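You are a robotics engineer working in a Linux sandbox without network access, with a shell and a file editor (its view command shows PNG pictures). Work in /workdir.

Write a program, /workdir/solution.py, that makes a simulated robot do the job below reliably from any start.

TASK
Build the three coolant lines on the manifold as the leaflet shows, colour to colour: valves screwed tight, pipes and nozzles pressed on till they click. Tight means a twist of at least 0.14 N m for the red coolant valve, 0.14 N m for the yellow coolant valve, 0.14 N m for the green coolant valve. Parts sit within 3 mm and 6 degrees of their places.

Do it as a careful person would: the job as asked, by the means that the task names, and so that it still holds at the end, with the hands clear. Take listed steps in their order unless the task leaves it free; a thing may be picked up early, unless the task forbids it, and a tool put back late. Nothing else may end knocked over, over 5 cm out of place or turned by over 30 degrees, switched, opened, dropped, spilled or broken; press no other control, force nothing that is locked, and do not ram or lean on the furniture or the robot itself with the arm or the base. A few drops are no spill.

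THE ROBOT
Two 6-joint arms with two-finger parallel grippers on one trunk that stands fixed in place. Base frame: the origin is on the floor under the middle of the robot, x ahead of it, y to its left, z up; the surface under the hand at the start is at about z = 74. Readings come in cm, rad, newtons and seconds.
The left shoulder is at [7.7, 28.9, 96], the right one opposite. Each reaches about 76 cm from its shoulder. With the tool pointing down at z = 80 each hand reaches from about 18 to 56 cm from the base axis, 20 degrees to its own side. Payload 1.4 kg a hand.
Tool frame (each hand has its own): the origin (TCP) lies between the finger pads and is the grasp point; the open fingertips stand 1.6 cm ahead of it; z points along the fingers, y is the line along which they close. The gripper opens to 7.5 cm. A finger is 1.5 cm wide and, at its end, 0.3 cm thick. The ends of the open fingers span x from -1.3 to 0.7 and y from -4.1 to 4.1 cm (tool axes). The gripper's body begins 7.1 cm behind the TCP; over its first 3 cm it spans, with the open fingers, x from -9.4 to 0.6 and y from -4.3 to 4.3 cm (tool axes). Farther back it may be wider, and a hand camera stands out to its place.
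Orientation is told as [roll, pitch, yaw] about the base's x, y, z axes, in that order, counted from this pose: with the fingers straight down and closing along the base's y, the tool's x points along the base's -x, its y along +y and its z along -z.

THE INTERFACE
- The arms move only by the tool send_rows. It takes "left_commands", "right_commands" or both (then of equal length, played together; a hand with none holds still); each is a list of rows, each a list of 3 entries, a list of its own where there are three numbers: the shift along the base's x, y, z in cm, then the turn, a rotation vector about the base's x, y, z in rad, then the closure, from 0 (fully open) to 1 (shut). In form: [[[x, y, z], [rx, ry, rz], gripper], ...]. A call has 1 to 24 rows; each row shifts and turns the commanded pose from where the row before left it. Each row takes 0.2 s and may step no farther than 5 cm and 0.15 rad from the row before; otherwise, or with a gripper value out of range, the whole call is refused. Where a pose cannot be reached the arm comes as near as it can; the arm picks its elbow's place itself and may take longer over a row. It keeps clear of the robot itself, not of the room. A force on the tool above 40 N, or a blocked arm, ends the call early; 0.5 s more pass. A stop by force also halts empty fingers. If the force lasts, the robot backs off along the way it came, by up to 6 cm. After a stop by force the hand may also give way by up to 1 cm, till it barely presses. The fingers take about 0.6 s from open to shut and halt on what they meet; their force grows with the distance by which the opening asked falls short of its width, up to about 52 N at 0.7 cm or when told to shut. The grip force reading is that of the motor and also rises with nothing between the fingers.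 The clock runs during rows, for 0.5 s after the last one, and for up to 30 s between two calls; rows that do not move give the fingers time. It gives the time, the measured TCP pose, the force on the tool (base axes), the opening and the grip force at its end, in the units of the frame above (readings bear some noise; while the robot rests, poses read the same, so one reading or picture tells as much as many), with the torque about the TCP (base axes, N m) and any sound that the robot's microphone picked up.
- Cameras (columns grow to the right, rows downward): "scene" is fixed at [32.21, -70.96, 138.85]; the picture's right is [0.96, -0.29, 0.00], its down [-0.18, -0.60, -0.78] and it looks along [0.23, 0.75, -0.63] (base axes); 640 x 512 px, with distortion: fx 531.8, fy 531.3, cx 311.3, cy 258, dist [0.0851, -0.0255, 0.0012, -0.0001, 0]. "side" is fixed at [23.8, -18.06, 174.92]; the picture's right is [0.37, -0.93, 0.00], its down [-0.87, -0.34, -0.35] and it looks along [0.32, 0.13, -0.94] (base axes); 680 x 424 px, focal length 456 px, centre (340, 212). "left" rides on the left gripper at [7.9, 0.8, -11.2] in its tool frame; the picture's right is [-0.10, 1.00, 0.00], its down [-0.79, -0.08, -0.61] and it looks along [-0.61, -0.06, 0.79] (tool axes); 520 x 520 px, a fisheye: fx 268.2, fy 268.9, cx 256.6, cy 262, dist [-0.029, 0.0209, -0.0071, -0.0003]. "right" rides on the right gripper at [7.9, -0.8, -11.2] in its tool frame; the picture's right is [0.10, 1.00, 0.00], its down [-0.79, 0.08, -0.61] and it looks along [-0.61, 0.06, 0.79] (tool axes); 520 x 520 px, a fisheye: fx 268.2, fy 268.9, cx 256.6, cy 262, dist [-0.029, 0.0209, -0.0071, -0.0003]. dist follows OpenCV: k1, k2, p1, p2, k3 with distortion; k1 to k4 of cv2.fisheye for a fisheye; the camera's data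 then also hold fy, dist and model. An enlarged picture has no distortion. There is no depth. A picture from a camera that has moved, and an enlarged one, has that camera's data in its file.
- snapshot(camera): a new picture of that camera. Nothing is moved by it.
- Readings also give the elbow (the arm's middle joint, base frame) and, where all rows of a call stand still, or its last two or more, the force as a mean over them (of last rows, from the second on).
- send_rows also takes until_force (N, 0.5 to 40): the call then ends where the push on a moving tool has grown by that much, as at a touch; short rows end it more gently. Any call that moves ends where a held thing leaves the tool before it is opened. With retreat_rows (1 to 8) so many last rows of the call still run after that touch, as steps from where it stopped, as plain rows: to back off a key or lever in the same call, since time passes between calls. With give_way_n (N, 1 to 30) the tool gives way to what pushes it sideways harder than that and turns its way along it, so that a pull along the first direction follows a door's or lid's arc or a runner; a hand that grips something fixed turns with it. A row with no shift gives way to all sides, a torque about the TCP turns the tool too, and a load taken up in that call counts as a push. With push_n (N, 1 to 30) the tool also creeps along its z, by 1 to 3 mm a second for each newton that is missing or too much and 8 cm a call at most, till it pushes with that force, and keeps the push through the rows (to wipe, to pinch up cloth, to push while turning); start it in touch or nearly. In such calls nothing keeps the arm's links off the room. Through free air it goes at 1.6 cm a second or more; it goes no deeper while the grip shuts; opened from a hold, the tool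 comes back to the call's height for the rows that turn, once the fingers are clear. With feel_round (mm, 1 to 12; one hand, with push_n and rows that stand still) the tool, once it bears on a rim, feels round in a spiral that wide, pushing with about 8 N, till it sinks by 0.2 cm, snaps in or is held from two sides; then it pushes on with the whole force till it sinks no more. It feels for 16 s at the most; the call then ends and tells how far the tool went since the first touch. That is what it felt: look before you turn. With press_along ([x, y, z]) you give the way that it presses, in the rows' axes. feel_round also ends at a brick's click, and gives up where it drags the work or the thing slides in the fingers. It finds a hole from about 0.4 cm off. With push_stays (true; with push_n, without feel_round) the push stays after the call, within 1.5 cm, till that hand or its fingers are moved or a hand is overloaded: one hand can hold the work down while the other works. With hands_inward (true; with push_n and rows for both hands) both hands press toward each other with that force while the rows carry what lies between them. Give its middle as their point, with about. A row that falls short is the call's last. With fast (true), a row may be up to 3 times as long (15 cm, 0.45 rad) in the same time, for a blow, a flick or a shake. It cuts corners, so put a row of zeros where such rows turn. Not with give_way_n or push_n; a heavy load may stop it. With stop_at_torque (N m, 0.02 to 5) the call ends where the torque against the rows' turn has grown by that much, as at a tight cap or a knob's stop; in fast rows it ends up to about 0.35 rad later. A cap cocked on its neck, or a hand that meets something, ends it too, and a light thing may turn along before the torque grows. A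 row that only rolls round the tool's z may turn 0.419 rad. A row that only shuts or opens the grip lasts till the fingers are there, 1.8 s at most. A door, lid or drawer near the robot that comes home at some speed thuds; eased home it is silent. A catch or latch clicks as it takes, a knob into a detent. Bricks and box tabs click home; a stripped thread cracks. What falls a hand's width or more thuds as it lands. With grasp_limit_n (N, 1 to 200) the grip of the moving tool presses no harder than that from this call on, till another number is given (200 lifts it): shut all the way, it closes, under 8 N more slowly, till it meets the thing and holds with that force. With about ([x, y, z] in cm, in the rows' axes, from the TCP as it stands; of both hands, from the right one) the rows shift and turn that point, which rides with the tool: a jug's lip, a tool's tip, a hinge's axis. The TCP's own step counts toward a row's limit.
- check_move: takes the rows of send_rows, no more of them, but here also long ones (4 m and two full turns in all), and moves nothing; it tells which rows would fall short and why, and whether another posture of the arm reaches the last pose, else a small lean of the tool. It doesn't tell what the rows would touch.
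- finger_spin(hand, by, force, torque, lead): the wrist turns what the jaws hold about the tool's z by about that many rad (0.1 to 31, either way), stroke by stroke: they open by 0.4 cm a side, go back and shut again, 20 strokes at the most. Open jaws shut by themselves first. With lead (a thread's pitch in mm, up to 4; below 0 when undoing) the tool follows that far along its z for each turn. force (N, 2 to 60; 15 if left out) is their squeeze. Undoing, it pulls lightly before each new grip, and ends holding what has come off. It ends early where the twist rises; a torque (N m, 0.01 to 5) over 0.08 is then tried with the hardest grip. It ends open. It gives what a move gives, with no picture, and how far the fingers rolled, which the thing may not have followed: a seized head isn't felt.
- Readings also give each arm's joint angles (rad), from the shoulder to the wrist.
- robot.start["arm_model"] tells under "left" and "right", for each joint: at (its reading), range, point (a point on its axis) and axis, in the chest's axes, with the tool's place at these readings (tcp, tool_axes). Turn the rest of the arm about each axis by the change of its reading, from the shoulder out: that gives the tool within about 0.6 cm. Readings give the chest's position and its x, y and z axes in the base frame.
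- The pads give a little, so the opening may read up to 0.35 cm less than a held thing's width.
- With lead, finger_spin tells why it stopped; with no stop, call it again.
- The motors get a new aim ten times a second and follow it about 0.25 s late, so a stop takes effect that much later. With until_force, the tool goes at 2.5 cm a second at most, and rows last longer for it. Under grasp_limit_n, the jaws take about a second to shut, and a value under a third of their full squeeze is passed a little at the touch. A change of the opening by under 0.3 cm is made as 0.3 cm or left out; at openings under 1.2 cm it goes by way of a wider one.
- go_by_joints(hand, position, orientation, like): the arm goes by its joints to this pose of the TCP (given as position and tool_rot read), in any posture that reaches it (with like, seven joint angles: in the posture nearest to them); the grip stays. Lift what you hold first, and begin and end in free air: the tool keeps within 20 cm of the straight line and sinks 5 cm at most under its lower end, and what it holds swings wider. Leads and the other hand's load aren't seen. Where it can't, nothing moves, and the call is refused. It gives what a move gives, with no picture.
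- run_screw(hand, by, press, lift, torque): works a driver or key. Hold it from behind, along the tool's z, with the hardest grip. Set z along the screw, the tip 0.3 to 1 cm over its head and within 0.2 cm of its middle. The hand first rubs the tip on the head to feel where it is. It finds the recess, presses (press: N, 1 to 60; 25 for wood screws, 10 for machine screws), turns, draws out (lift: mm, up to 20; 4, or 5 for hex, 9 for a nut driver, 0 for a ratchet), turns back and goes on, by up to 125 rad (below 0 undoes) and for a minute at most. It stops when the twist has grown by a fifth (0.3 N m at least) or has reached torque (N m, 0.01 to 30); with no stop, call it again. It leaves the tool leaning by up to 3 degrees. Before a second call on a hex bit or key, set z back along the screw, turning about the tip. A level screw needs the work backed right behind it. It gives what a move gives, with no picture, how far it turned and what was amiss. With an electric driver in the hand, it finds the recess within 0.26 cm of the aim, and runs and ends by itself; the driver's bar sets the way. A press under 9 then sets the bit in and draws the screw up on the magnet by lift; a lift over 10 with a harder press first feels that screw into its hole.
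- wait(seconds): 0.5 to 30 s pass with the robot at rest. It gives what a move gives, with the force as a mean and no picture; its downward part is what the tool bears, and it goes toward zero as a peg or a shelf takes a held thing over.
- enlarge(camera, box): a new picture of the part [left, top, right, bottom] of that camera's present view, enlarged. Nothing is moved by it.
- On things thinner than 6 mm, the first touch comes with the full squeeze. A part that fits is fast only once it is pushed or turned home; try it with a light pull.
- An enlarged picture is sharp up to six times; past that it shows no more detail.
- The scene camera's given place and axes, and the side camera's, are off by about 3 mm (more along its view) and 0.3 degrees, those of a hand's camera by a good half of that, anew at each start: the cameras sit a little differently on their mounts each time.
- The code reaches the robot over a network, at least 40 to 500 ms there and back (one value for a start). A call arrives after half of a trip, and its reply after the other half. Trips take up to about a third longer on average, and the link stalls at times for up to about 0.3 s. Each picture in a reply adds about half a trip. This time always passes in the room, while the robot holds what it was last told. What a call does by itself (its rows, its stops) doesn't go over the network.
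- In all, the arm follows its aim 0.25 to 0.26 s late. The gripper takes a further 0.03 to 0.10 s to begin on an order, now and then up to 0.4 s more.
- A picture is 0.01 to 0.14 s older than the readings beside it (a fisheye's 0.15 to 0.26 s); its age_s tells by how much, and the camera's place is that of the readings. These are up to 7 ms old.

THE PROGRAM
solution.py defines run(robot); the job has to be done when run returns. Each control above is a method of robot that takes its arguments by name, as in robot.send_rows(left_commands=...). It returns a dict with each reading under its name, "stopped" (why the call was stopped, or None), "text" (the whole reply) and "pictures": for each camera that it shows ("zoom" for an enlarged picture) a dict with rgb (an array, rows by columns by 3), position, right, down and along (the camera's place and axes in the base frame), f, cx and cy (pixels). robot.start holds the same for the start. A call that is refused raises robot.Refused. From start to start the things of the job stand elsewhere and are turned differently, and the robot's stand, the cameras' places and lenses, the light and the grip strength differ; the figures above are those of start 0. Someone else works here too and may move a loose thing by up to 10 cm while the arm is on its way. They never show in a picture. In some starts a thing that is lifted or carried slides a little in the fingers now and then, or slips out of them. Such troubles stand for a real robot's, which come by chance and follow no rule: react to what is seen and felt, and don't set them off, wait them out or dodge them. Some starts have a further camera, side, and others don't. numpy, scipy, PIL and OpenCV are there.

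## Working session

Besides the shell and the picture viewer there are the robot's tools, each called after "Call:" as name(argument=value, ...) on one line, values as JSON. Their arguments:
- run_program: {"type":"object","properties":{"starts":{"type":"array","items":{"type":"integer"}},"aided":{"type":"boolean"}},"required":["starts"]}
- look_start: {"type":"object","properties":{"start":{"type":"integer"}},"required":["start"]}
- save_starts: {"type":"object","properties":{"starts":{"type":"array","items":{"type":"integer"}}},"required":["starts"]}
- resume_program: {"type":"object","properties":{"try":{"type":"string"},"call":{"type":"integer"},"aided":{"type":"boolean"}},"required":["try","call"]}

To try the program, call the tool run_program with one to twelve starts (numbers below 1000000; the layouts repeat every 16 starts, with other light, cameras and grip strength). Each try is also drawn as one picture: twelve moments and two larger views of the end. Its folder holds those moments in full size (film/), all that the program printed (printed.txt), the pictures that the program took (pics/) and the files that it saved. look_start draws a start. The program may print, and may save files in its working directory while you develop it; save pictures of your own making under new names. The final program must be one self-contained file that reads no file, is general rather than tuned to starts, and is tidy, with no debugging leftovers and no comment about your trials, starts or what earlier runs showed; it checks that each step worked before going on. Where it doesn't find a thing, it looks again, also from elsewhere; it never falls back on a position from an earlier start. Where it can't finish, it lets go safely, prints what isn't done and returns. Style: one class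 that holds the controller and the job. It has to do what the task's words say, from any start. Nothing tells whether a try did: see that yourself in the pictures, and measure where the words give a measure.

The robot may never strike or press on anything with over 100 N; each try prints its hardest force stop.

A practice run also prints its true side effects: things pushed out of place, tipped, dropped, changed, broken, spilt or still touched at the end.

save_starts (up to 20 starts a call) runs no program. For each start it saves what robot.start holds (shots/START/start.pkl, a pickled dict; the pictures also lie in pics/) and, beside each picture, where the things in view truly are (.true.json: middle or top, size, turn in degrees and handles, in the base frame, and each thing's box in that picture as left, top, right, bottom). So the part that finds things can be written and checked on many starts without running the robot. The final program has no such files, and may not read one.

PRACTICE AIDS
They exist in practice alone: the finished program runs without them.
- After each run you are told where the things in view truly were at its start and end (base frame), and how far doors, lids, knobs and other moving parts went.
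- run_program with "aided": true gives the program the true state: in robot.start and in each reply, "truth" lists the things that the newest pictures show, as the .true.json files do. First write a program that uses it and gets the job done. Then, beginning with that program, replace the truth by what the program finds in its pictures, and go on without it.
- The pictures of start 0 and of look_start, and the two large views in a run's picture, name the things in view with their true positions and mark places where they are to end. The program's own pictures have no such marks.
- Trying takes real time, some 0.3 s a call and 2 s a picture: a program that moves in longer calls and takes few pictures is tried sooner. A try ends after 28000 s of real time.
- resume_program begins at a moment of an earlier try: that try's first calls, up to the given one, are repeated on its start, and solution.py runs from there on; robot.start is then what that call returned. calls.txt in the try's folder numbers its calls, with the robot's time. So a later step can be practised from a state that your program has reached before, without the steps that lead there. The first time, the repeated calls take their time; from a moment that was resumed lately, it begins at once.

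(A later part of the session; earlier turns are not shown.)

```bash
cd /workdir; ls; ls dev dev/src runs; wc -l dev/src/*; cat dev/mk.sh; cat dev/src/a_geo.py dev/src/b_models.py
```

```text
dev
pics
runs
shots
solution.py
start0
dev:
a.png
b.pkl
b.png
bundle.py
cam.py
dbg.py
e1.py
e2.py
e3.py
ed.py
err.py
exp.py
fits.pkl
fix.py
hv.py
kin.py
lib.py
m0.png
m1.png
m2.png
m3.png
mk.sh
mo.py
mont.py
o.py
src
src_old
t1.py
t10.py
t11.py
t2.py
t3.py
t4.py
t5.py
t6.py
t7.py
t8.py
t9.py
tail.py
x1.py
x10.py
x11.py
x12.py
x13.py
x2.py
x3.py
x4.py
x5.py
x6.py
x7.py
x8.py
x9.py
xc.py

dev/src:
a_geo.py
b_models.py
c_vision.py
d_arm.py
e_grips.py
f_job.py
g_job.py

runs:
002_start15
003_start11
003_start15
003_start9
004_start15
005_start15
005_start31
005_start9
006_start9
007_start15
008_start0
008_start1
008_start2
008_start3
008_start4
008_start5
008_start6
008_start7
009_start2
010_start2
011_start2
012_start2
013_start2
014_start2
015_start2
016_start2
017_start2
018_start2
019_start2
019_start5
020_start2
020_start5
021_start2
022_start2
022_start21
023_start0
023_start1
023_start2
023_start3
023_start4
023_start5
023_start6
023_start7
  117 dev/src/a_geo.py
  112 dev/src/b_models.py
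  469 dev/src/c_vision.py
  222 dev/src/d_arm.py
   75 dev/src/e_grips.py
  431 dev/src/f_job.py
  360 dev/src/g_job.py
 1786 total
#!/bin/bash
# builds solution.py from src plus the given dev files (none: the production program)
cd /workdir/dev; if [ $# = 0 ]; then cat src/*.py tail.py > ../solution.py; else cat src/*.py dbg.py "$@" > ../solution.py; fi; python3 -m py_compile ../solution.py; rm -rf ../__pycache__
"""Builds the three coolant lines on the manifold: valves first, then pipes, then nozzles.

Lengths are in cm. Poses are 4x4 matrices in the bench frame: its origin lies on the table under
the middle port, x points to the leaflet, y to the red port and z up. A part's own z runs from its
foot (thread or socket) to its top. A twist is a shift followed by a rotation vector.
"""
from functools import partial
from itertools import product
from types import SimpleNamespace as Record

import cv2
import numpy as np
from scipy.linalg import block_diag
from scipy.ndimage import distance_transform_edt, gaussian_filter1d
from scipy.spatial.distance import cdist
from scipy.spatial.transform import Rotation

X, Y, Z = np.eye(3)
DEG = np.pi / 180


# ---------------------------------------------------------------- poses

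def turn(vector):
    vector = np.array(vector, float)
    return Rotation.from_rotvec(vector.reshape(-1, 3)).as_matrix().reshape(vector.shape + (3,))


def spin(axis, angle):
    return turn(np.multiply.outer(angle, axis))


def pose(rotation=np.eye(3), place=(0, 0, 0)):
    rotation, place = np.asarray(rotation), np.asarray(place)
    result = np.zeros(np.broadcast_shapes(rotation.shape[:-2], place.shape[:-1]) + (4, 4))
    result[..., :3, :3], result[..., :3, 3], result[..., 3, 3] = rotation, place, 1
    return result


def inverse(frame):
    return np.linalg.inv(frame)


def carry(frame, points):
    """Points given in a frame (or in each of a stack of frames), in the frame's parent."""
    points = np.asarray(points, float)
    shift = frame[..., :3, 3] if points.ndim == 1 else frame[..., None, :3, 3]
    return points @ np.swapaxes(frame[..., :3, :3], -1, -2) + shift


def moved(frame, twist, pivot=None):
    """The frame turned about the pivot (its own origin if none is given) and shifted."""
    rotation, place = turn(twist[..., 3:]), frame[..., :3, 3]
    if pivot is not None:
        place = pivot + (rotation @ (place - pivot)[..., None])[..., 0]
    return pose(rotation @ frame[..., :3, :3], place + twist[..., :3])


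def shifted(frame, shift):
    return pose(frame[..., :3, :3], frame[..., :3, 3] + shift)


def twist_between(start, end):
    rotation = Rotation.from_matrix(end[:3, :3] @ start[:3, :3].T)
    return np.r_[end[:3, 3] - start[:3, 3], rotation.as_rotvec()]


def length(vectors):
    return np.linalg.norm(vectors, axis=-1)


def unit(vectors):
    return vectors / (length(vectors)[..., None] + 1e-12)


def angle_between(a, b):
    return np.arctan2(length(np.cross(a, b)), np.sum(a * b, -1))


def aligning(a, b):
    """The least rotation that takes direction a to direction b."""
    return turn(unit(np.cross(a, b)) * angle_between(a, b)[..., None])


def wrapped(angle):
    return (angle + np.pi) % (2 * np.pi) - np.pi


def circle(radius, height=0.0, count=32):
    angles = np.arange(count) * 2 * np.pi / count + np.pi / 2
    return np.c_[radius * np.cos(angles), radius * np.sin(angles), np.full(count, height)]


def corners(low, high):
    return np.array(list(product(*zip(low, high))), float)


def box_distance(points, low, high):
    beyond = np.maximum(np.subtract(low, points), points - high)
    return length(np.maximum(beyond, 0)) + np.minimum(beyond.max(-1), 0)


def among(thing, things):
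    return int(any(thing is other for other in things))


def longest_run(flags):
    """The indices of the longest unbroken run of true flags round a circle."""
    twice = np.tile(flags, 2)
    runs = np.split(np.arange(len(twice)), np.flatnonzero(np.diff(twice)) + 1)
    return max((run for run in runs if twice[run[0]]), key=len, default=np.zeros(0, int))[:len(flags)] % len(flags)


def ensure(condition, trouble):
    if not condition:
        raise RuntimeError(trouble)


# ---------------------------------------------------------------- the things, as measured

TABLE_HEIGHT = 74.0
TABLE = ((-36, -61, -5), (42.5, 61, 0))
PORT_HEIGHT = 4.2
PORTS = {'red': np.array([0, 7.5, PORT_HEIGHT]), 'yellow': np.array([0, 0, PORT_HEIGHT]),
         'green': np.array([0, -7.5, PORT_HEIGHT])}
BAR = ((-2, -11.25, 0), (2, 11.25, PORT_HEIGHT))
PLATE = ((-3.75, -13, 0), (3.75, 13, 0.7))
BARB = ((2, -4.5, 1.4), (5.2, -2.3, 3.5))
VALVE_RACK = ((-0.85, 16.55, 0), (5.85, 36.45, 1.7))
PIPE_RACK = ((-0.85, -36.45, 0), (5.85, -16.55, 0.7))
RACK_HOLES = [np.array([2.5, y, 1.7]) for y in (19.9, 26.5, 33.1)]
RACK_PEGS = [np.array([2.5, y, 0.7]) for y in (-19.9, -26.5, -33.1)]
FIXTURES = [BAR, PLATE, BARB, VALVE_RACK, PIPE_RACK]
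LEAFLET = np.array([[0, -21, 0], [0, 21, 0], [13.5, 21, 26.5], [13.5, -21, 26.5]])
LEAFLET_DEPTH = 19.3
KINDS = ('valve', 'pipe', 'nozzle')
THREAD_LENGTH = 1.1
THREAD_LEFT = 0.4
SOCKET_DEPTH = 1.3
TWIST = 0.26
SWEEP_OPENING = 5.8
MAP_STEP = 0.04
LEVER = ((-0.2, 1.52, 2.0), (0.2, 2.05, 3.95))


def part_shape(pieces, extras=(), height=1.2, slope=0.0):
    """A part made of convex turned pieces, each a paint and a list of (height, radius). It lies
    with its middle at this height and its axis at this slope. Its map gives the distance from it
    by height and radius."""
    solids = [(paint, np.vstack([circle(r, z) for z, r in outline])) for paint, outline in pieces]
    profile = np.array([point for _, outline in pieces for point in outline])
    z, r = np.mgrid[-4:profile[-1, 0] + 4:MAP_STEP, 0:6:MAP_STEP]
    inside = np.zeros(z.shape, bool)
    for _, outline in pieces:
        inside |= r <= np.interp(z, *np.transpose(outline), left=-1, right=-1)
    distances = (distance_transform_edt(~inside) - distance_transform_edt(inside)) * MAP_STEP
    heights = np.linspace(0.4, profile[-1, 0] - 0.4, int(profile[-1, 0] / 0.7))
    radii = np.interp(heights, z[:, 0], (inside * r).max(1))
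    return Record(solids=solids + list(extras), length=profile[-1, 0], height=height, slope=slope,
                  map=distances, heights=heights, radii=radii)


def ball(top):
    return [(top - drop, np.sqrt(0.82 ** 2 - (drop - 0.65) ** 2))
            for drop in (1.3, 1.1, 0.85, 0.65, 0.45, 0.2, 0)]


def valve_shape():
    pieces = [('own', [(0, 0.55), (0.1, 0.62), (1.1, 0.62)]),
              ('own', [(1.1, 1.18), (4.1, 1.18), (4.25, 1.06)]), ('own', ball(5.6))]
    hexagon = np.vstack([circle(1.385, z, 6) for z in (1.1, 1.8)])
    stem = circle(0.45, 0, 12)[:, [0, 2, 1]] + [0, 0, 2.95]
    return part_shape(pieces, [('own', hexagon), ('black', corners(*LEVER)),
                               ('black', np.vstack([stem + Y, stem + 1.5 * Y]))])


def pipe_shape(beads):
    pieces = [('own', [(0, 1.2), (1.4, 1.2)]), ('grey', [(1.4, 1.2), (2.35, 0.72)])]
    for z in 2.0 * np.arange(1, beads + 1):
        pieces.append(('grey', [(z + 0.35, 1.19), (z + 1.35, 1.19), (z + 2.35, 0.68)]))
    z = 2.0 * beads + 2
    return part_shape(pieces + [('grey', [(z + 0.35, 1.19), (z + 1.35, 1.19)]), ('grey', ball(z + 2.7))])


def nozzle_shape(waist, tip, height, slope):
    return part_shape([('own', [(0, 1.2), (1.43, 1.2), waist]), ('own', [waist] + tip)], (), height, slope)


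SHAPES = {
    ('red', 'valve'): valve_shape(),
    ('yellow', 'valve'): valve_shape(),
    ('green', 'valve'): valve_shape(),
    ('red', 'pipe'): pipe_shape(2),
    ('yellow', 'pipe'): pipe_shape(4),
    ('green', 'pipe'): pipe_shape(3),
    ('red', 'nozzle'): nozzle_shape((2.7, 0.55), [(5.0, 0.28)], 0.9, -14 * DEG),
    ('yellow', 'nozzle'): nozzle_shape((2.25, 0.9), [(3.4, 0.75)], 1.1, -12 * DEG),
    ('green', 'nozzle'): nozzle_shape((2.1, 0.86), [(3.45, 1.5), (3.8, 1.5)], 1.4, 5 * DEG),
}


def fixture_edges():
    """Points on the edges of the manifold and the racks, with what lies on their inner side."""
    edges = []

    def add(points, inward, face, tone, rim=False):
        for point, way in zip(points, np.broadcast_to(inward, points.shape)):
            edges.append((point, way, face, tone, rim))

    def rectangle(middle, u, v, tone, step, rim):
        for along, out in ((u, v), (u, -v), (v, u), (v, -u)):
            spots = np.linspace(-0.85, 0.85, max(2, round(2 * length(along) / step)))
            add(middle + out + np.outer(spots, along), -unit(out), unit(np.cross(u, v)), tone, rim)

    for colour, port in PORTS.items():
        add(port + circle(1.28, 0, 24), circle(1, 0, 24), Z, colour)
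        add(port + circle(1.78, 0, 24), -circle(1, 0, 24), Z, colour)
        rectangle(np.array([-2, port[1], 3.17]), 0.5 * Z, 1.4 * Y, colour, 0.5, False)
    for (low, high), tone in ((PLATE, 'blue'), (BAR, 'blue'), (VALVE_RACK, 'white'), (PIPE_RACK, 'white')):
        half = np.subtract(high, low) / 2
        rectangle(np.array(high) - half * [1, 1, 0], half[0] * X, half[1] * Y, tone, 1.2, True)
    for hole in RACK_HOLES:
        add(hole + circle(0.72, 0, 12), -circle(1, 0, 12), Z, 'grey')
    points, inward, faces, tones, rims = map(np.array, zip(*edges))
    return Record(points=points, inward=inward, faces=faces, tones=tones, rims=rims, holder=None)


FIXED = fixture_edges()
```

```bash
cd /workdir; cat dev/src/c_vision.py
```

```text
# ---------------------------------------------------------------- pictures

def given_pose(picture):
    u, _, v = np.linalg.svd(np.array([picture['right'], picture['down'], picture['along']]).T)
    return pose(u @ v, picture['position'])


def make_view(picture, frame, camera):
    return Record(camera=camera, frame=frame, image=np.float32(picture['rgb']),
                  focal=np.array([picture['f'], picture.get('fy', picture['f'])]),
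                  centre=np.array([picture['cx'], picture['cy']]), model=picture.get('model'),
                  dist=picture.get('dist'), hidden=np.zeros(picture['rgb'].shape[:2], np.uint8))


def shrunk(view, factor):
    image = cv2.resize(view.image, None, fx=factor, fy=factor, interpolation=cv2.INTER_AREA)
    hidden = cv2.resize(view.hidden, image.shape[1::-1], interpolation=cv2.INTER_NEAREST)
    return Record(**{**vars(view), 'image': image, 'hidden': hidden, 'focal': view.focal * factor,
                     'centre': (view.centre + 0.5) * factor - 0.5})


def distortion(view, square):
    k = view.dist
    terms = k[:4] if view.model == 'fisheye' else (k[0], k[1], k[4], 0)
    return 1 + square * (terms[0] + square * (terms[1] + square * (terms[2] + square * terms[3])))


def tangential(view, flat):
    x, y, (p, q) = flat[..., 0], flat[..., 1], view.dist[2:4]
    return np.stack([2 * p * x * y + q * (3 * x * x + y * y), p * (x * x + 3 * y * y) + 2 * q * x * y], -1)


def project(view, points):
    local = (points - view.frame[:3, 3]) @ view.frame[:3, :3]
    if view.model == 'fisheye':
        angle = np.minimum(np.arctan2(length(local[..., :2]), local[..., 2]), 1.6)[..., None]
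        flat = unit(local[..., :2]) * angle * distortion(view, angle ** 2)
    else:
        flat = np.clip(local[..., :2] / np.maximum(local[..., 2:], 0.05), -8, 8)
        if view.model:
            flat = np.clip(flat, -1.2, 1.2)
            flat = flat * distortion(view, length(flat)[..., None] ** 2) + tangential(view, flat)
    return flat * view.focal + view.centre


def sight(view, pixels):
    """Unit rays through the pixels."""
    flat = seen = (pixels - view.centre) / view.focal
    for _ in range(6 if view.model else 0):
        skew = 0 if view.model == 'fisheye' else tangential(view, flat)
        flat = (seen - skew) / distortion(view, length(flat)[..., None] ** 2)
    size = length(flat)[..., None]
    angle = size if view.model == 'fisheye' else np.arctan(size)
    return np.concatenate([unit(flat) * np.sin(angle), np.cos(angle)], -1) @ view.frame[:3, :3].T


def at_height(view, pixels, height):
    eye, rays = view.frame[:3, 3], sight(view, pixels)
    return eye + rays * (height - eye[2]) / np.minimum(rays[..., 2:], -1e-3)


def pixels_per_cm(view, point):
    ray = unit(point - view.frame[:3, 3])
    across = unit(np.cross(ray, view.frame[:3, 1]))
    steps = project(view, point + 0.1 * np.array([across, np.cross(ray, across)])) - project(view, point)
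    return 10 * length(steps).mean()


def in_sight(view, pixels, covered=None, border=4):
    """Whether the pixels lie in the picture and are not covered (by the robot, if nothing is named)."""
    size = np.array(view.hidden.shape[::-1])
    inside = ((pixels >= border) & (pixels <= size - 1 - border)).all(-1)
    if view.model == 'fisheye':
        inside &= length((pixels - view.centre) / view.focal) < 0.97
    return inside & (sample(view.hidden if covered is None else covered, pixels) == 0)


def grown(layer, radius):
    width = 2 * int(np.clip(round(radius), 1, 25)) + 1
    return cv2.dilate(layer, cv2.getStructuringElement(cv2.MORPH_ELLIPSE, (width, width)))


def sample(layer, pixels):
    spots = np.clip(np.rint(pixels), 0, np.array(layer.shape[1::-1]) - 1).astype(int)
    return layer[spots[..., 1], spots[..., 0]]


def fill(layer, pixels, value=1):
    hull = cv2.convexHull(np.float32(np.clip(pixels, -1e4, 1e4)))
    cv2.fillConvexPoly(layer, np.int32(np.rint(hull * 16)), value, shift=4)


def fill_ahead(view, layer, points):
    """Fills the outline of those points that lie ahead of the camera."""
    ahead = points[unit(points - view.frame[:3, 3]) @ view.frame[:3, 2] > 0.3]
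    if len(ahead) > 2:
        fill(layer, project(view, ahead))


def tone(rgb, name):
    """How strongly colours show the named paint; shading changes the coloured ones but little."""
    r, g, b = rgb[..., 0], rgb[..., 1], rgb[..., 2]
    if name == 'red':
        return (r - np.maximum(g, b)) / (r + 8)
    if name == 'yellow':
        return (np.minimum(r, g) - b - np.maximum(0.6 * r - g, 0)) / (np.maximum(r, g) + 8)
    if name == 'green':
        return 1.3 * (g - np.maximum(r, b)) / (g + 8)
    if name == 'blue':
        return 2.5 * (b - r) / (b + r + 8)
    if name == 'white':
        return 0.6 * np.log(b + 20)
    return -0.6 * np.log((r + g) / 2 + 20)


def paint_map(image, colour):
    """From 0 to 1, whether each pixel shows a part of this colour."""
    level = {'red': 0.42, 'yellow': 0.45, 'green': 0.27}[colour]
    return np.clip((tone(image, colour) - level) * 5 + 0.5, 0, 1)


def dark_map(image):
    """From 0 to 1, whether each pixel shows the dark grey of a pipe or a lever."""
    table = np.median(image[::4, ::4].reshape(-1, 3), axis=0) + 1
    relative = image / table
    plain = np.clip(3 - 6 * np.ptp(relative, axis=-1) / (relative.max(-1) + 0.1), 0, 1)
    dark = np.clip((0.62 - relative[..., 0]) * 5 + 0.5, 0, 1)
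    cool = np.clip((relative[..., 2] + 0.05) / (relative[..., 0] + 0.05) * 8 - 8, 0, 1)
    return dark * np.maximum(cool * plain, np.clip(2.5 - 10 * relative[..., 0], 0, 1))


def behind_fixtures(points, eye):
    way = eye - points + 1e-9
    covered = np.zeros(points.shape[:-1], bool)
    for low, high in FIXTURES:
        a, b = (np.add(low, 0.06) - points) / way, (np.subtract(high, 0.06) - points) / way
        enter, leave = np.minimum(a, b).max(-1), np.maximum(a, b).min(-1)
        covered |= (np.maximum(enter, 0) < leave) & (enter < 1)
    return covered


def draw_part(view, shape, frame):
    """A picture of the numbers (from 1) of the part's pieces, and each piece's corners in it."""
    layer = np.zeros(view.hidden.shape, np.uint8)
    solids = [carry(frame, vertices) for _, vertices in shape.solids]
    outlines = [project(view, vertices) for vertices in solids]
    for i in np.argsort([-length(vertices.mean(0) - view.frame[:3, 3]) for vertices in solids]):
        fill(layer, outlines[i], int(i) + 1)
    return layer, solids, outlines


def silhouette(view, part, border):
    layer = np.uint8(draw_part(view, part.shape, part.frame)[0] > 0)
    return grown(layer, border * pixels_per_cm(view, middle(part))) if layer.any() else layer


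def part_outline(view, part, covered):
    """Points where the part's paint ends as seen in the view: places, inward normals and tones."""
    layer, solids, outlines = draw_part(view, part.shape, part.frame)
    paints = np.array(['none'] + [paint for paint, _ in part.shape.solids])
    step = max(0.12 * pixels_per_cm(view, middle(part)), 2)
    found = []
    for i, (vertices, pixels) in enumerate(zip(solids, outlines)):
        hull = cv2.convexHull(np.float32(pixels), returnPoints=False)[:, 0]
        hull = np.r_[hull, hull[0]]
        sides = np.diff(pixels[hull], axis=0)
        run = np.r_[0, np.cumsum(length(sides))]
        marks = np.arange(step / 2, min(run[-1], 400 * step), step)
        k = np.searchsorted(run, marks) - 1
        share = ((marks - run[k]) / (run[k + 1] - run[k]))[:, None]
        points = vertices[hull[k]] * (1 - share) + vertices[hull[k + 1]] * share
        spots, inward = project(view, points), unit(sides[k] @ [[0, 1], [-1, 0]])
        inward *= np.sign(np.sum((pixels.mean(0) - spots) * inward, 1))[:, None]
        inner, outer = (paints[sample(layer, spots + side * inward)] for side in (2, -2.5))
        paint = paints[i + 1]
        keep = (inner == paint) & ((outer == 'none') | (outer == 'grey') & (paint == 'own'))
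        found.append((points[keep], inward[keep],
                      np.full(keep.sum(), part.colour if paint == 'own' else 'grey', 'U6')))
    points, inward, tones = (np.concatenate(column) for column in zip(*found))
    keep = in_sight(view, project(view, points), covered) & ~behind_fixtures(points, view.frame[:3, 3])
    return points[keep], inward[keep], tones[keep]


def fixture_outline(view, covered):
    """The fixtures' edges that the view shows: places, inward normals and tones."""
    edges, eye = FIXED, view.frame[:3, 3]
    pixels, back = project(view, edges.points), unit(eye - edges.points)
    along = project(view, edges.points + 0.01 * np.cross(edges.inward, edges.faces)) - pixels
    inward = unit(along @ [[0, 1], [-1, 0]])
    inward *= np.sign(np.sum((project(view, edges.points + 0.01 * edges.inward) - pixels) * inward, 1))[:, None]
    keep = (np.sum(back * edges.faces, 1) > 0.15) & (~edges.rims | (np.sum(back * edges.inward, 1) > 0))
    keep &= in_sight(view, pixels, covered) & ~behind_fixtures(edges.points, eye)
    return edges.points[keep], inward[keep], edges.tones[keep]


def outlines_in(view, bodies, parts):
    """The outline of each body, less what the robot and the other parts cover."""
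    eye = view.frame[:3, 3]
    covers = [(part, silhouette(view, part, 0.15)) for part in parts]
    result = []
    for body in bodies:
        covered = view.hidden * (body.holder != view.camera)
        for part, cover in covers:
            if body is FIXED or length(middle(part) - eye) < length(middle(body) - eye) - 1e-6:
                covered = covered | cover
        result.append(fixture_outline(view, covered) if body is FIXED else part_outline(view, body, covered))
    return result


def match_edges(view, points, inward, tones, reach):
    """Seeks each edge along its normal. Gives its offset (px), whether it is there, and the
    offset's change per cm of the point's shift."""
    pixels, steps = project(view, points), np.arange(-reach - 4, reach + 4.1, 0.5)
    line = pixels[:, None] + steps[:, None] * inward[:, None]
    across = (inward @ [[0, 1], [-1, 0]])[:, None]
    colours = sum(cv2.remap(view.image, np.float32(line + side * across), None, cv2.INTER_LINEAR,
                            borderMode=cv2.BORDER_REPLICATE) for side in (-1, 0, 1)) / 3
    profile = np.zeros(line.shape[:2])
    for name in set(tones):
        profile[tones == name] = tone(colours[tones == name], name)
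    slope = 2 * gaussian_filter1d(profile, 2.0, axis=1, order=1)
    peak = np.argmax(slope[:, 8:-8] * np.exp(-0.5 * (steps[8:-8] / reach) ** 2), axis=1) + 8
    rows = np.arange(len(peak))
    for _ in range(2):
        peak += np.sign(slope[rows, peak + 1] - slope[rows, peak - 1]).astype(int) * (
            np.maximum(slope[rows, peak + 1], slope[rows, peak - 1]) > slope[rows, peak])
    a, b, c = (slope[rows, peak + k] for k in (-1, 0, 1))
    there = (b >= np.maximum(a, c)) & (b > 0.018)
    offset = steps[peak] + there * 0.25 * (a - c) / np.minimum(a - 2 * b + c, -1e-9)
    change = project(view, points[:, None] + 1e-3 * np.eye(3)) - pixels[:, None]
    return offset, there, np.sum(change * inward[:, None], -1) / 1e-3


def solve_robustly(rows, values, stiffness, pull):
    """Least squares that discounts outliers, with a Gaussian prior. Gives the step and its
    covariance. Neighbouring edge points err alike, so each counts for less."""
    step = np.zeros(rows.shape[1])
    for width in (8, 4, 2, 1.5, 1.5):
        weights = 0.25 / (1 + ((values - rows @ step) / width) ** 2)
        covariance = np.linalg.inv(rows.T @ (rows * weights[:, None]) + stiffness)
        step = covariance @ (rows.T @ (values * weights) + stiffness @ pull)
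    return step, covariance


def middle(part):
    return carry(part.frame, Z * part.shape.length / 2)


def freedom(things, spread, pivot):
    """An unknown twist about the pivot that moves these views and parts together."""
    return Record(things=things, spread=spread, pivot=pivot, twist=np.zeros(6))


def adjust(views, bodies, freedoms, parts, reach):
    """Spends the freedoms on laying the bodies' outlines on the edges in the views, which are
    sought up to reach (cm) away; blur may widen or narrow each outline a little. Leaves with each
    freedom its twist and the spread that is left, and with each body the count and the share of
    its edge points that were found."""
    blurs, size = np.eye(len(views) * len(bodies)), 6 * len(freedoms)
    stiffness = block_diag(*[np.linalg.inv(each.spread) for each in freedoms], blurs)
    for scale in (1, 0.6, 0.3, 0.1, 0.1):
        rows, values, found, sought = [stiffness[:0]], [[]], np.zeros(len(bodies)), np.zeros(len(bodies))
        for v, view in enumerate(views):
            for b, (points, inward, tones) in enumerate(outlines_in(view, bodies, parts)):
                if not len(points):
                    continue
                distance = np.median(length(points - view.frame[:3, 3]))
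                pixels = int(np.clip(scale * reach * view.focal[0] / distance, 3, 30))
                offset, there, change = match_edges(view, points, inward, tones, pixels)
                noise = np.hypot(0.3 + 0.1 * (pixels - 3), 0.015 * length(change))
                row = [np.c_[change, np.cross(points - each.pivot, change)]
                       * (among(bodies[b], each.things) - among(view, each.things)) for each in freedoms]
                row.append(np.tile(blurs[v * len(bodies) + b], (len(points), 1)))
                rows.append((np.hstack(row) / noise[:, None])[there])
                values.append((offset / noise)[there])
                found[b] += np.sum(there & (np.abs(offset) < 2.5 * noise))
                sought[b] += len(points)
        pull = -np.concatenate([each.twist for each in freedoms] + [0 * blurs[0]])
        steps, covariance = solve_robustly(np.vstack(rows), np.concatenate(values), stiffness, pull)
        for each, step in zip(freedoms, steps[:size].reshape(-1, 6)):
            for thing in each.things:
                thing.frame = moved(thing.frame, step, each.pivot)
            each.twist, each.pivot = each.twist + step, each.pivot + step[:3]
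    for i, each in enumerate(freedoms):
        each.left = covariance[6 * i:6 * i + 6, 6 * i:6 * i + 6]
    for body, count, total in zip(bodies, found, sought):
        body.found, body.share = count, count / max(total, 25)


def rough_turn(view, parts, angle):
    """The rotation of the view, up to this angle, that lays the fixtures best on its edges."""
    points, inward, tones = outlines_in(view, [FIXED], parts)[0]
    if len(points) < 40:
        return np.zeros(3)
    ticks = np.arange(-angle, angle, 2 / view.focal[0]) * view.focal[0]
    shifts = np.stack(np.meshgrid(ticks, ticks), -1).reshape(-1, 1, 2)
    pixels, blurred, scores = project(view, points), cv2.GaussianBlur(view.image, (0, 0), 1.3), 0
    for name in set(tones):
        layer, own = tone(blurred, name), tones == name
        inner, outer = (sample(layer, pixels[own] + shifts + side * inward[own]) for side in (2, -2))
        scores = scores + np.clip(inner - outer, -0.1, 0.25).sum(1)
    centre = np.median(pixels, axis=0)
    seen, expected = sight(view, centre + shifts[scores.argmax(), 0]), sight(view, centre)
    return np.cross(seen, expected)


def spread_of(shifts, turns):
    return np.diag(np.r_[np.broadcast_to(shifts, 3), np.broadcast_to(turns, 3)] ** 2)


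def ring_maps(view, pixels):
    """For each port colour, its tone at the pixels; zero where they are out of sight."""
    colours = cv2.remap(view.image, np.float32(pixels), None, cv2.INTER_LINEAR)
    return {colour: np.float32(tone(colours, colour) * in_sight(view, pixels)) for colour in PORTS}


def find_ports(view, centre, size, height, headings):
    """Seeks the row of three coloured rings in a square of the level plane at this height. Gives
    the score and the bench's pose."""
    step = 0.15
    ticks = np.arange(-size, size, step)
    x, y = np.meshgrid(centre[0] + ticks, centre[1] + ticks, indexing='ij')
    maps = ring_maps(view, project(view, np.stack([x, y, np.full_like(x, height)], -1)))
    offsets = np.arange(-17, 18) * step
    radius = np.hypot(*np.meshgrid(offsets, offsets))
    bands = [np.float32(np.abs(radius - r) < 0.25) for r in (1.53, 0.6, 2.25)]
    for colour, layer in maps.items():
        ring, hole, outside = (cv2.filter2D(layer, -1, band / band.sum()) for band in bands)
        maps[colour] = np.pad(cv2.dilate(ring - np.maximum(hole, outside), np.ones((3, 3))), 60)
    best = (0, None)
    for heading in headings:
        scores = []
        for colour, port in PORTS.items():
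            i, j = 60 + np.rint(spin(Z, heading) @ port / step).astype(int)[:2]
            scores.append(maps[colour][i:i + len(ticks), j:j + len(ticks)])
        score = np.min(scores, axis=0) * 0.7 + np.sum(scores, axis=0) * 0.1
        spot = np.unravel_index(score.argmax(), score.shape)
        if score[spot] > best[0]:
            best = (score[spot], pose(spin(Z, heading), [x[spot], y[spot], height - PORT_HEIGHT]))
    return best


def find_leaflet(views):
    """The pose of the leaflet: its white face is sought against what lies around it."""
    ends = np.roll(LEAFLET, -1, axis=0)
    border = np.vstack([np.linspace(a, b, 14)[1:-1] for a, b in zip(LEAFLET, ends)])
    inward = np.repeat(unit(np.roll(ends - LEAFLET, -1, axis=0)), 12, axis=0)
    layers = [cv2.GaussianBlur(tone(view.image, 'white'), (0, 0), 0.8) for view in views]
    best = np.array([18, 0, 0.0])
    for span, counts in (((6, 18, 18 * DEG), (13, 37, 15)), ((1, 1, 2.5 * DEG), (9, 9, 9))):
        grid = best + np.array(list(product(*[np.linspace(-s, s, n) for s, n in zip(span, counts)])))
        frames, scores = pose(spin(Z, grid[:, 2]), grid * [1, 1, 0]), 0
        for view, layer in zip(views, layers):
            inner, outer = (project(view, carry(frames, border + side * inward)) for side in (0.55, -0.55))
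            contrast = np.clip(sample(layer, inner) - sample(layer, outer), -0.05, 0.15)
            scores = scores + np.sum(contrast * in_sight(view, inner) * in_sight(view, outer), 1)
        best = grid[scores.argmax()]
    return scores.max(), frames[scores.argmax()]


def lying(part, heading, slope=0.0, roll=0.0):
    """The attitude of a part whose top points to the heading; a valve's lever is then level."""
    return spin(Z, heading) @ spin(Y, np.pi / 2 - slope - part.shape.slope) @ spin(Z, roll)


def centred(part, rotation, place):
    return pose(rotation, place - rotation[..., 2] * part.shape.length / 2)


def attitudes(part):
    """The ways in which the part can rest, each with the height of its middle."""
    valve, half = part.kind == 'valve', part.shape.length / 2
    ways = [(lying(part, heading, slope, roll), part.shape.height + half * abs(slope) * 0.7)
            for heading in np.arange(0, 360, 10 if half > 3 else 15) * DEG
            for slope in (0, 16 * DEG, -16 * DEG) for roll in ((0, np.pi) if valve else (0,))]
    for heading in np.arange(0, 360, 45 if valve else 360) * DEG:
        ways.append((spin(Z, heading), half + (0 if part.kind == 'nozzle' else 0.65)))
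    if part.kind == 'nozzle':
        ways.append((spin(X, np.pi), half))
    return ways


def weigh(view, colour, unknown):
    """Marks where the view can't tell of this colour, and leaves with it the evidence for the
    colour and for dark paint: from -1 (not there) to 1 (there)."""
    view.unknown = unknown | view.hidden
    view.evidence = [np.float32((2 * layer - 1) * (view.unknown == 0))
                     for layer in (paint_map(view.image, colour), dark_map(view.image))]


def stencils(view, part):
    """Weights for the evidence maps that add up to 1 if the picture shows just this part."""
    layer = draw_part(view, part.shape, part.frame)[0]
    own = np.uint8([False] + [paint == 'own' for paint, _ in part.shape.solids])[layer]
    whole, width, pipe = np.uint8(layer > 0), 0.3 * pixels_per_cm(view, middle(part)), part.kind == 'pipe'
    layers = [(2.0 * own - grown(own, width)) * (2 if pipe else 1),
              whole - own - 0.5 * pipe * (grown(whole, width) - whole)]
    total = sum(np.abs(layer).sum() for layer in layers) + 1e-9
    return [np.float32(layer / total) for layer in layers]


def likeness(view, part):
    return float(sum(np.sum(a * b) for a, b in zip(stencils(view, part), view.evidence)))


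def lever_scores(view, valve, frames):
    """For each pose of the valve, by how many cm2 its lever is more black than not in the view."""
    brightness = view.image.max(-1)
    black = np.clip((0.52 - brightness / np.median(brightness)) * 6 + 0.5, 0, 1) * (1 - paint_map(view.image, valve.colour))
    evidence = (2 * black - 1) * (view.hidden == 0) / pixels_per_cm(view, middle(valve)) ** 2
    lever = np.array([False] + [paint == 'black' for paint, _ in valve.shape.solids])
    return np.array([evidence[lever[draw_part(view, valve.shape, frame)[0]]].sum() for frame in frames])


def placed(thing, frame):
    """A copy of the part or view at another pose."""
    return Record(**{**vars(thing), 'frame': frame})


def stains(view, least):
    """The middle pixels of the weighed colour's patches of at least this many cm2, largest first."""
    _, _, stats, centres = cv2.connectedComponentsWithStats(np.uint8(view.evidence[0] > 0))
    found = []
    for area, centre in zip(stats[1:, 4], centres[1:]):
        point = at_height(view, centre, 1.5) if area > 5 else None
        if point is not None and box_distance(point * [1, 1, 0] - 2.5 * Z, *TABLE) < -0.5:
            found.append((area / pixels_per_cm(view, point) ** 2, centre))
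    return [centre for area, centre in sorted(found, key=lambda stain: -stain[0]) if least < area < 35]


def likely_poses(view, part, pixel, count=4):
    """The best few resting poses of the part whose colour covers about this pixel."""
    factor = min(1, 8 / pixels_per_cm(view, at_height(view, pixel, 1.2)))
    small = shrunk(view, factor)
    pixel, slack, results = (pixel + 0.5) * factor - 0.5, 20, []
    evidence = [np.pad(cv2.resize(layer, None, fx=factor, fy=factor, interpolation=cv2.INTER_AREA), slack)
                for layer in view.evidence]
    for rotation, height in attitudes(part):
        anchor = rotation[:, 2] * (0.7 - part.shape.length / 2) * (part.kind == 'pipe')
        start = at_height(small, pixel, height + anchor[2])
        weights = stencils(small, placed(part, centred(part, rotation, start - anchor)))
        x, y, w, h = cv2.boundingRect(np.uint8((weights[0] != 0) | (weights[1] != 0)))
        if not w:
            continue
        scores = sum(cv2.matchTemplate(layer[y:y + h + 2 * slack, x:x + w + 2 * slack],
                                       weight[y:y + h, x:x + w], cv2.TM_CCORR)
                     for layer, weight in zip(evidence, weights))
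        _, score, _, spot = cv2.minMaxLoc(scores)
        place = at_height(small, pixel + spot - slack, height + anchor[2]) - anchor
        results.append((score, centred(part, rotation, place)))
    chosen, axes = [], slice(1, 3) if part.kind == 'valve' else slice(2, 3)
    for score, frame in sorted(results, key=lambda result: -result[0]):
        if score > 0.25 and len(chosen) < count and all(
                angle_between(frame[:3, axes].T, other[:3, axes].T).max() > 25 * DEG for other in chosen):
            chosen.append(frame)
    return chosen


def fitted(views, part, frame, others):
    """A copy of the part, fitted to the views from this resting pose, with a score up to 1."""
    trial, views = placed(part, frame), [placed(view, view.frame) for view in views]
    spread = spread_of([0.5, 0.5, 0.25], [0.03, 0.03, 0.4] if abs(frame[2, 2]) > 0.9 else 0.15)
    slack = [freedom([view], spread_of(0.15, 1e-4), middle(trial)) for view in views[1:]]
    adjust(views, [trial], [freedom([trial], spread, middle(trial))] + slack, others, 0.45)
    axis = carry(trial.frame, np.outer(trial.shape.heights, Z))
    scores = [likeness(view, trial) * in_sight(view, project(view, axis), 0 * view.hidden).mean() for view in views]
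    trial.score = 0.5 * max(scores) + 0.3 * np.mean(scores) + 0.2 * trial.share
    return trial
```

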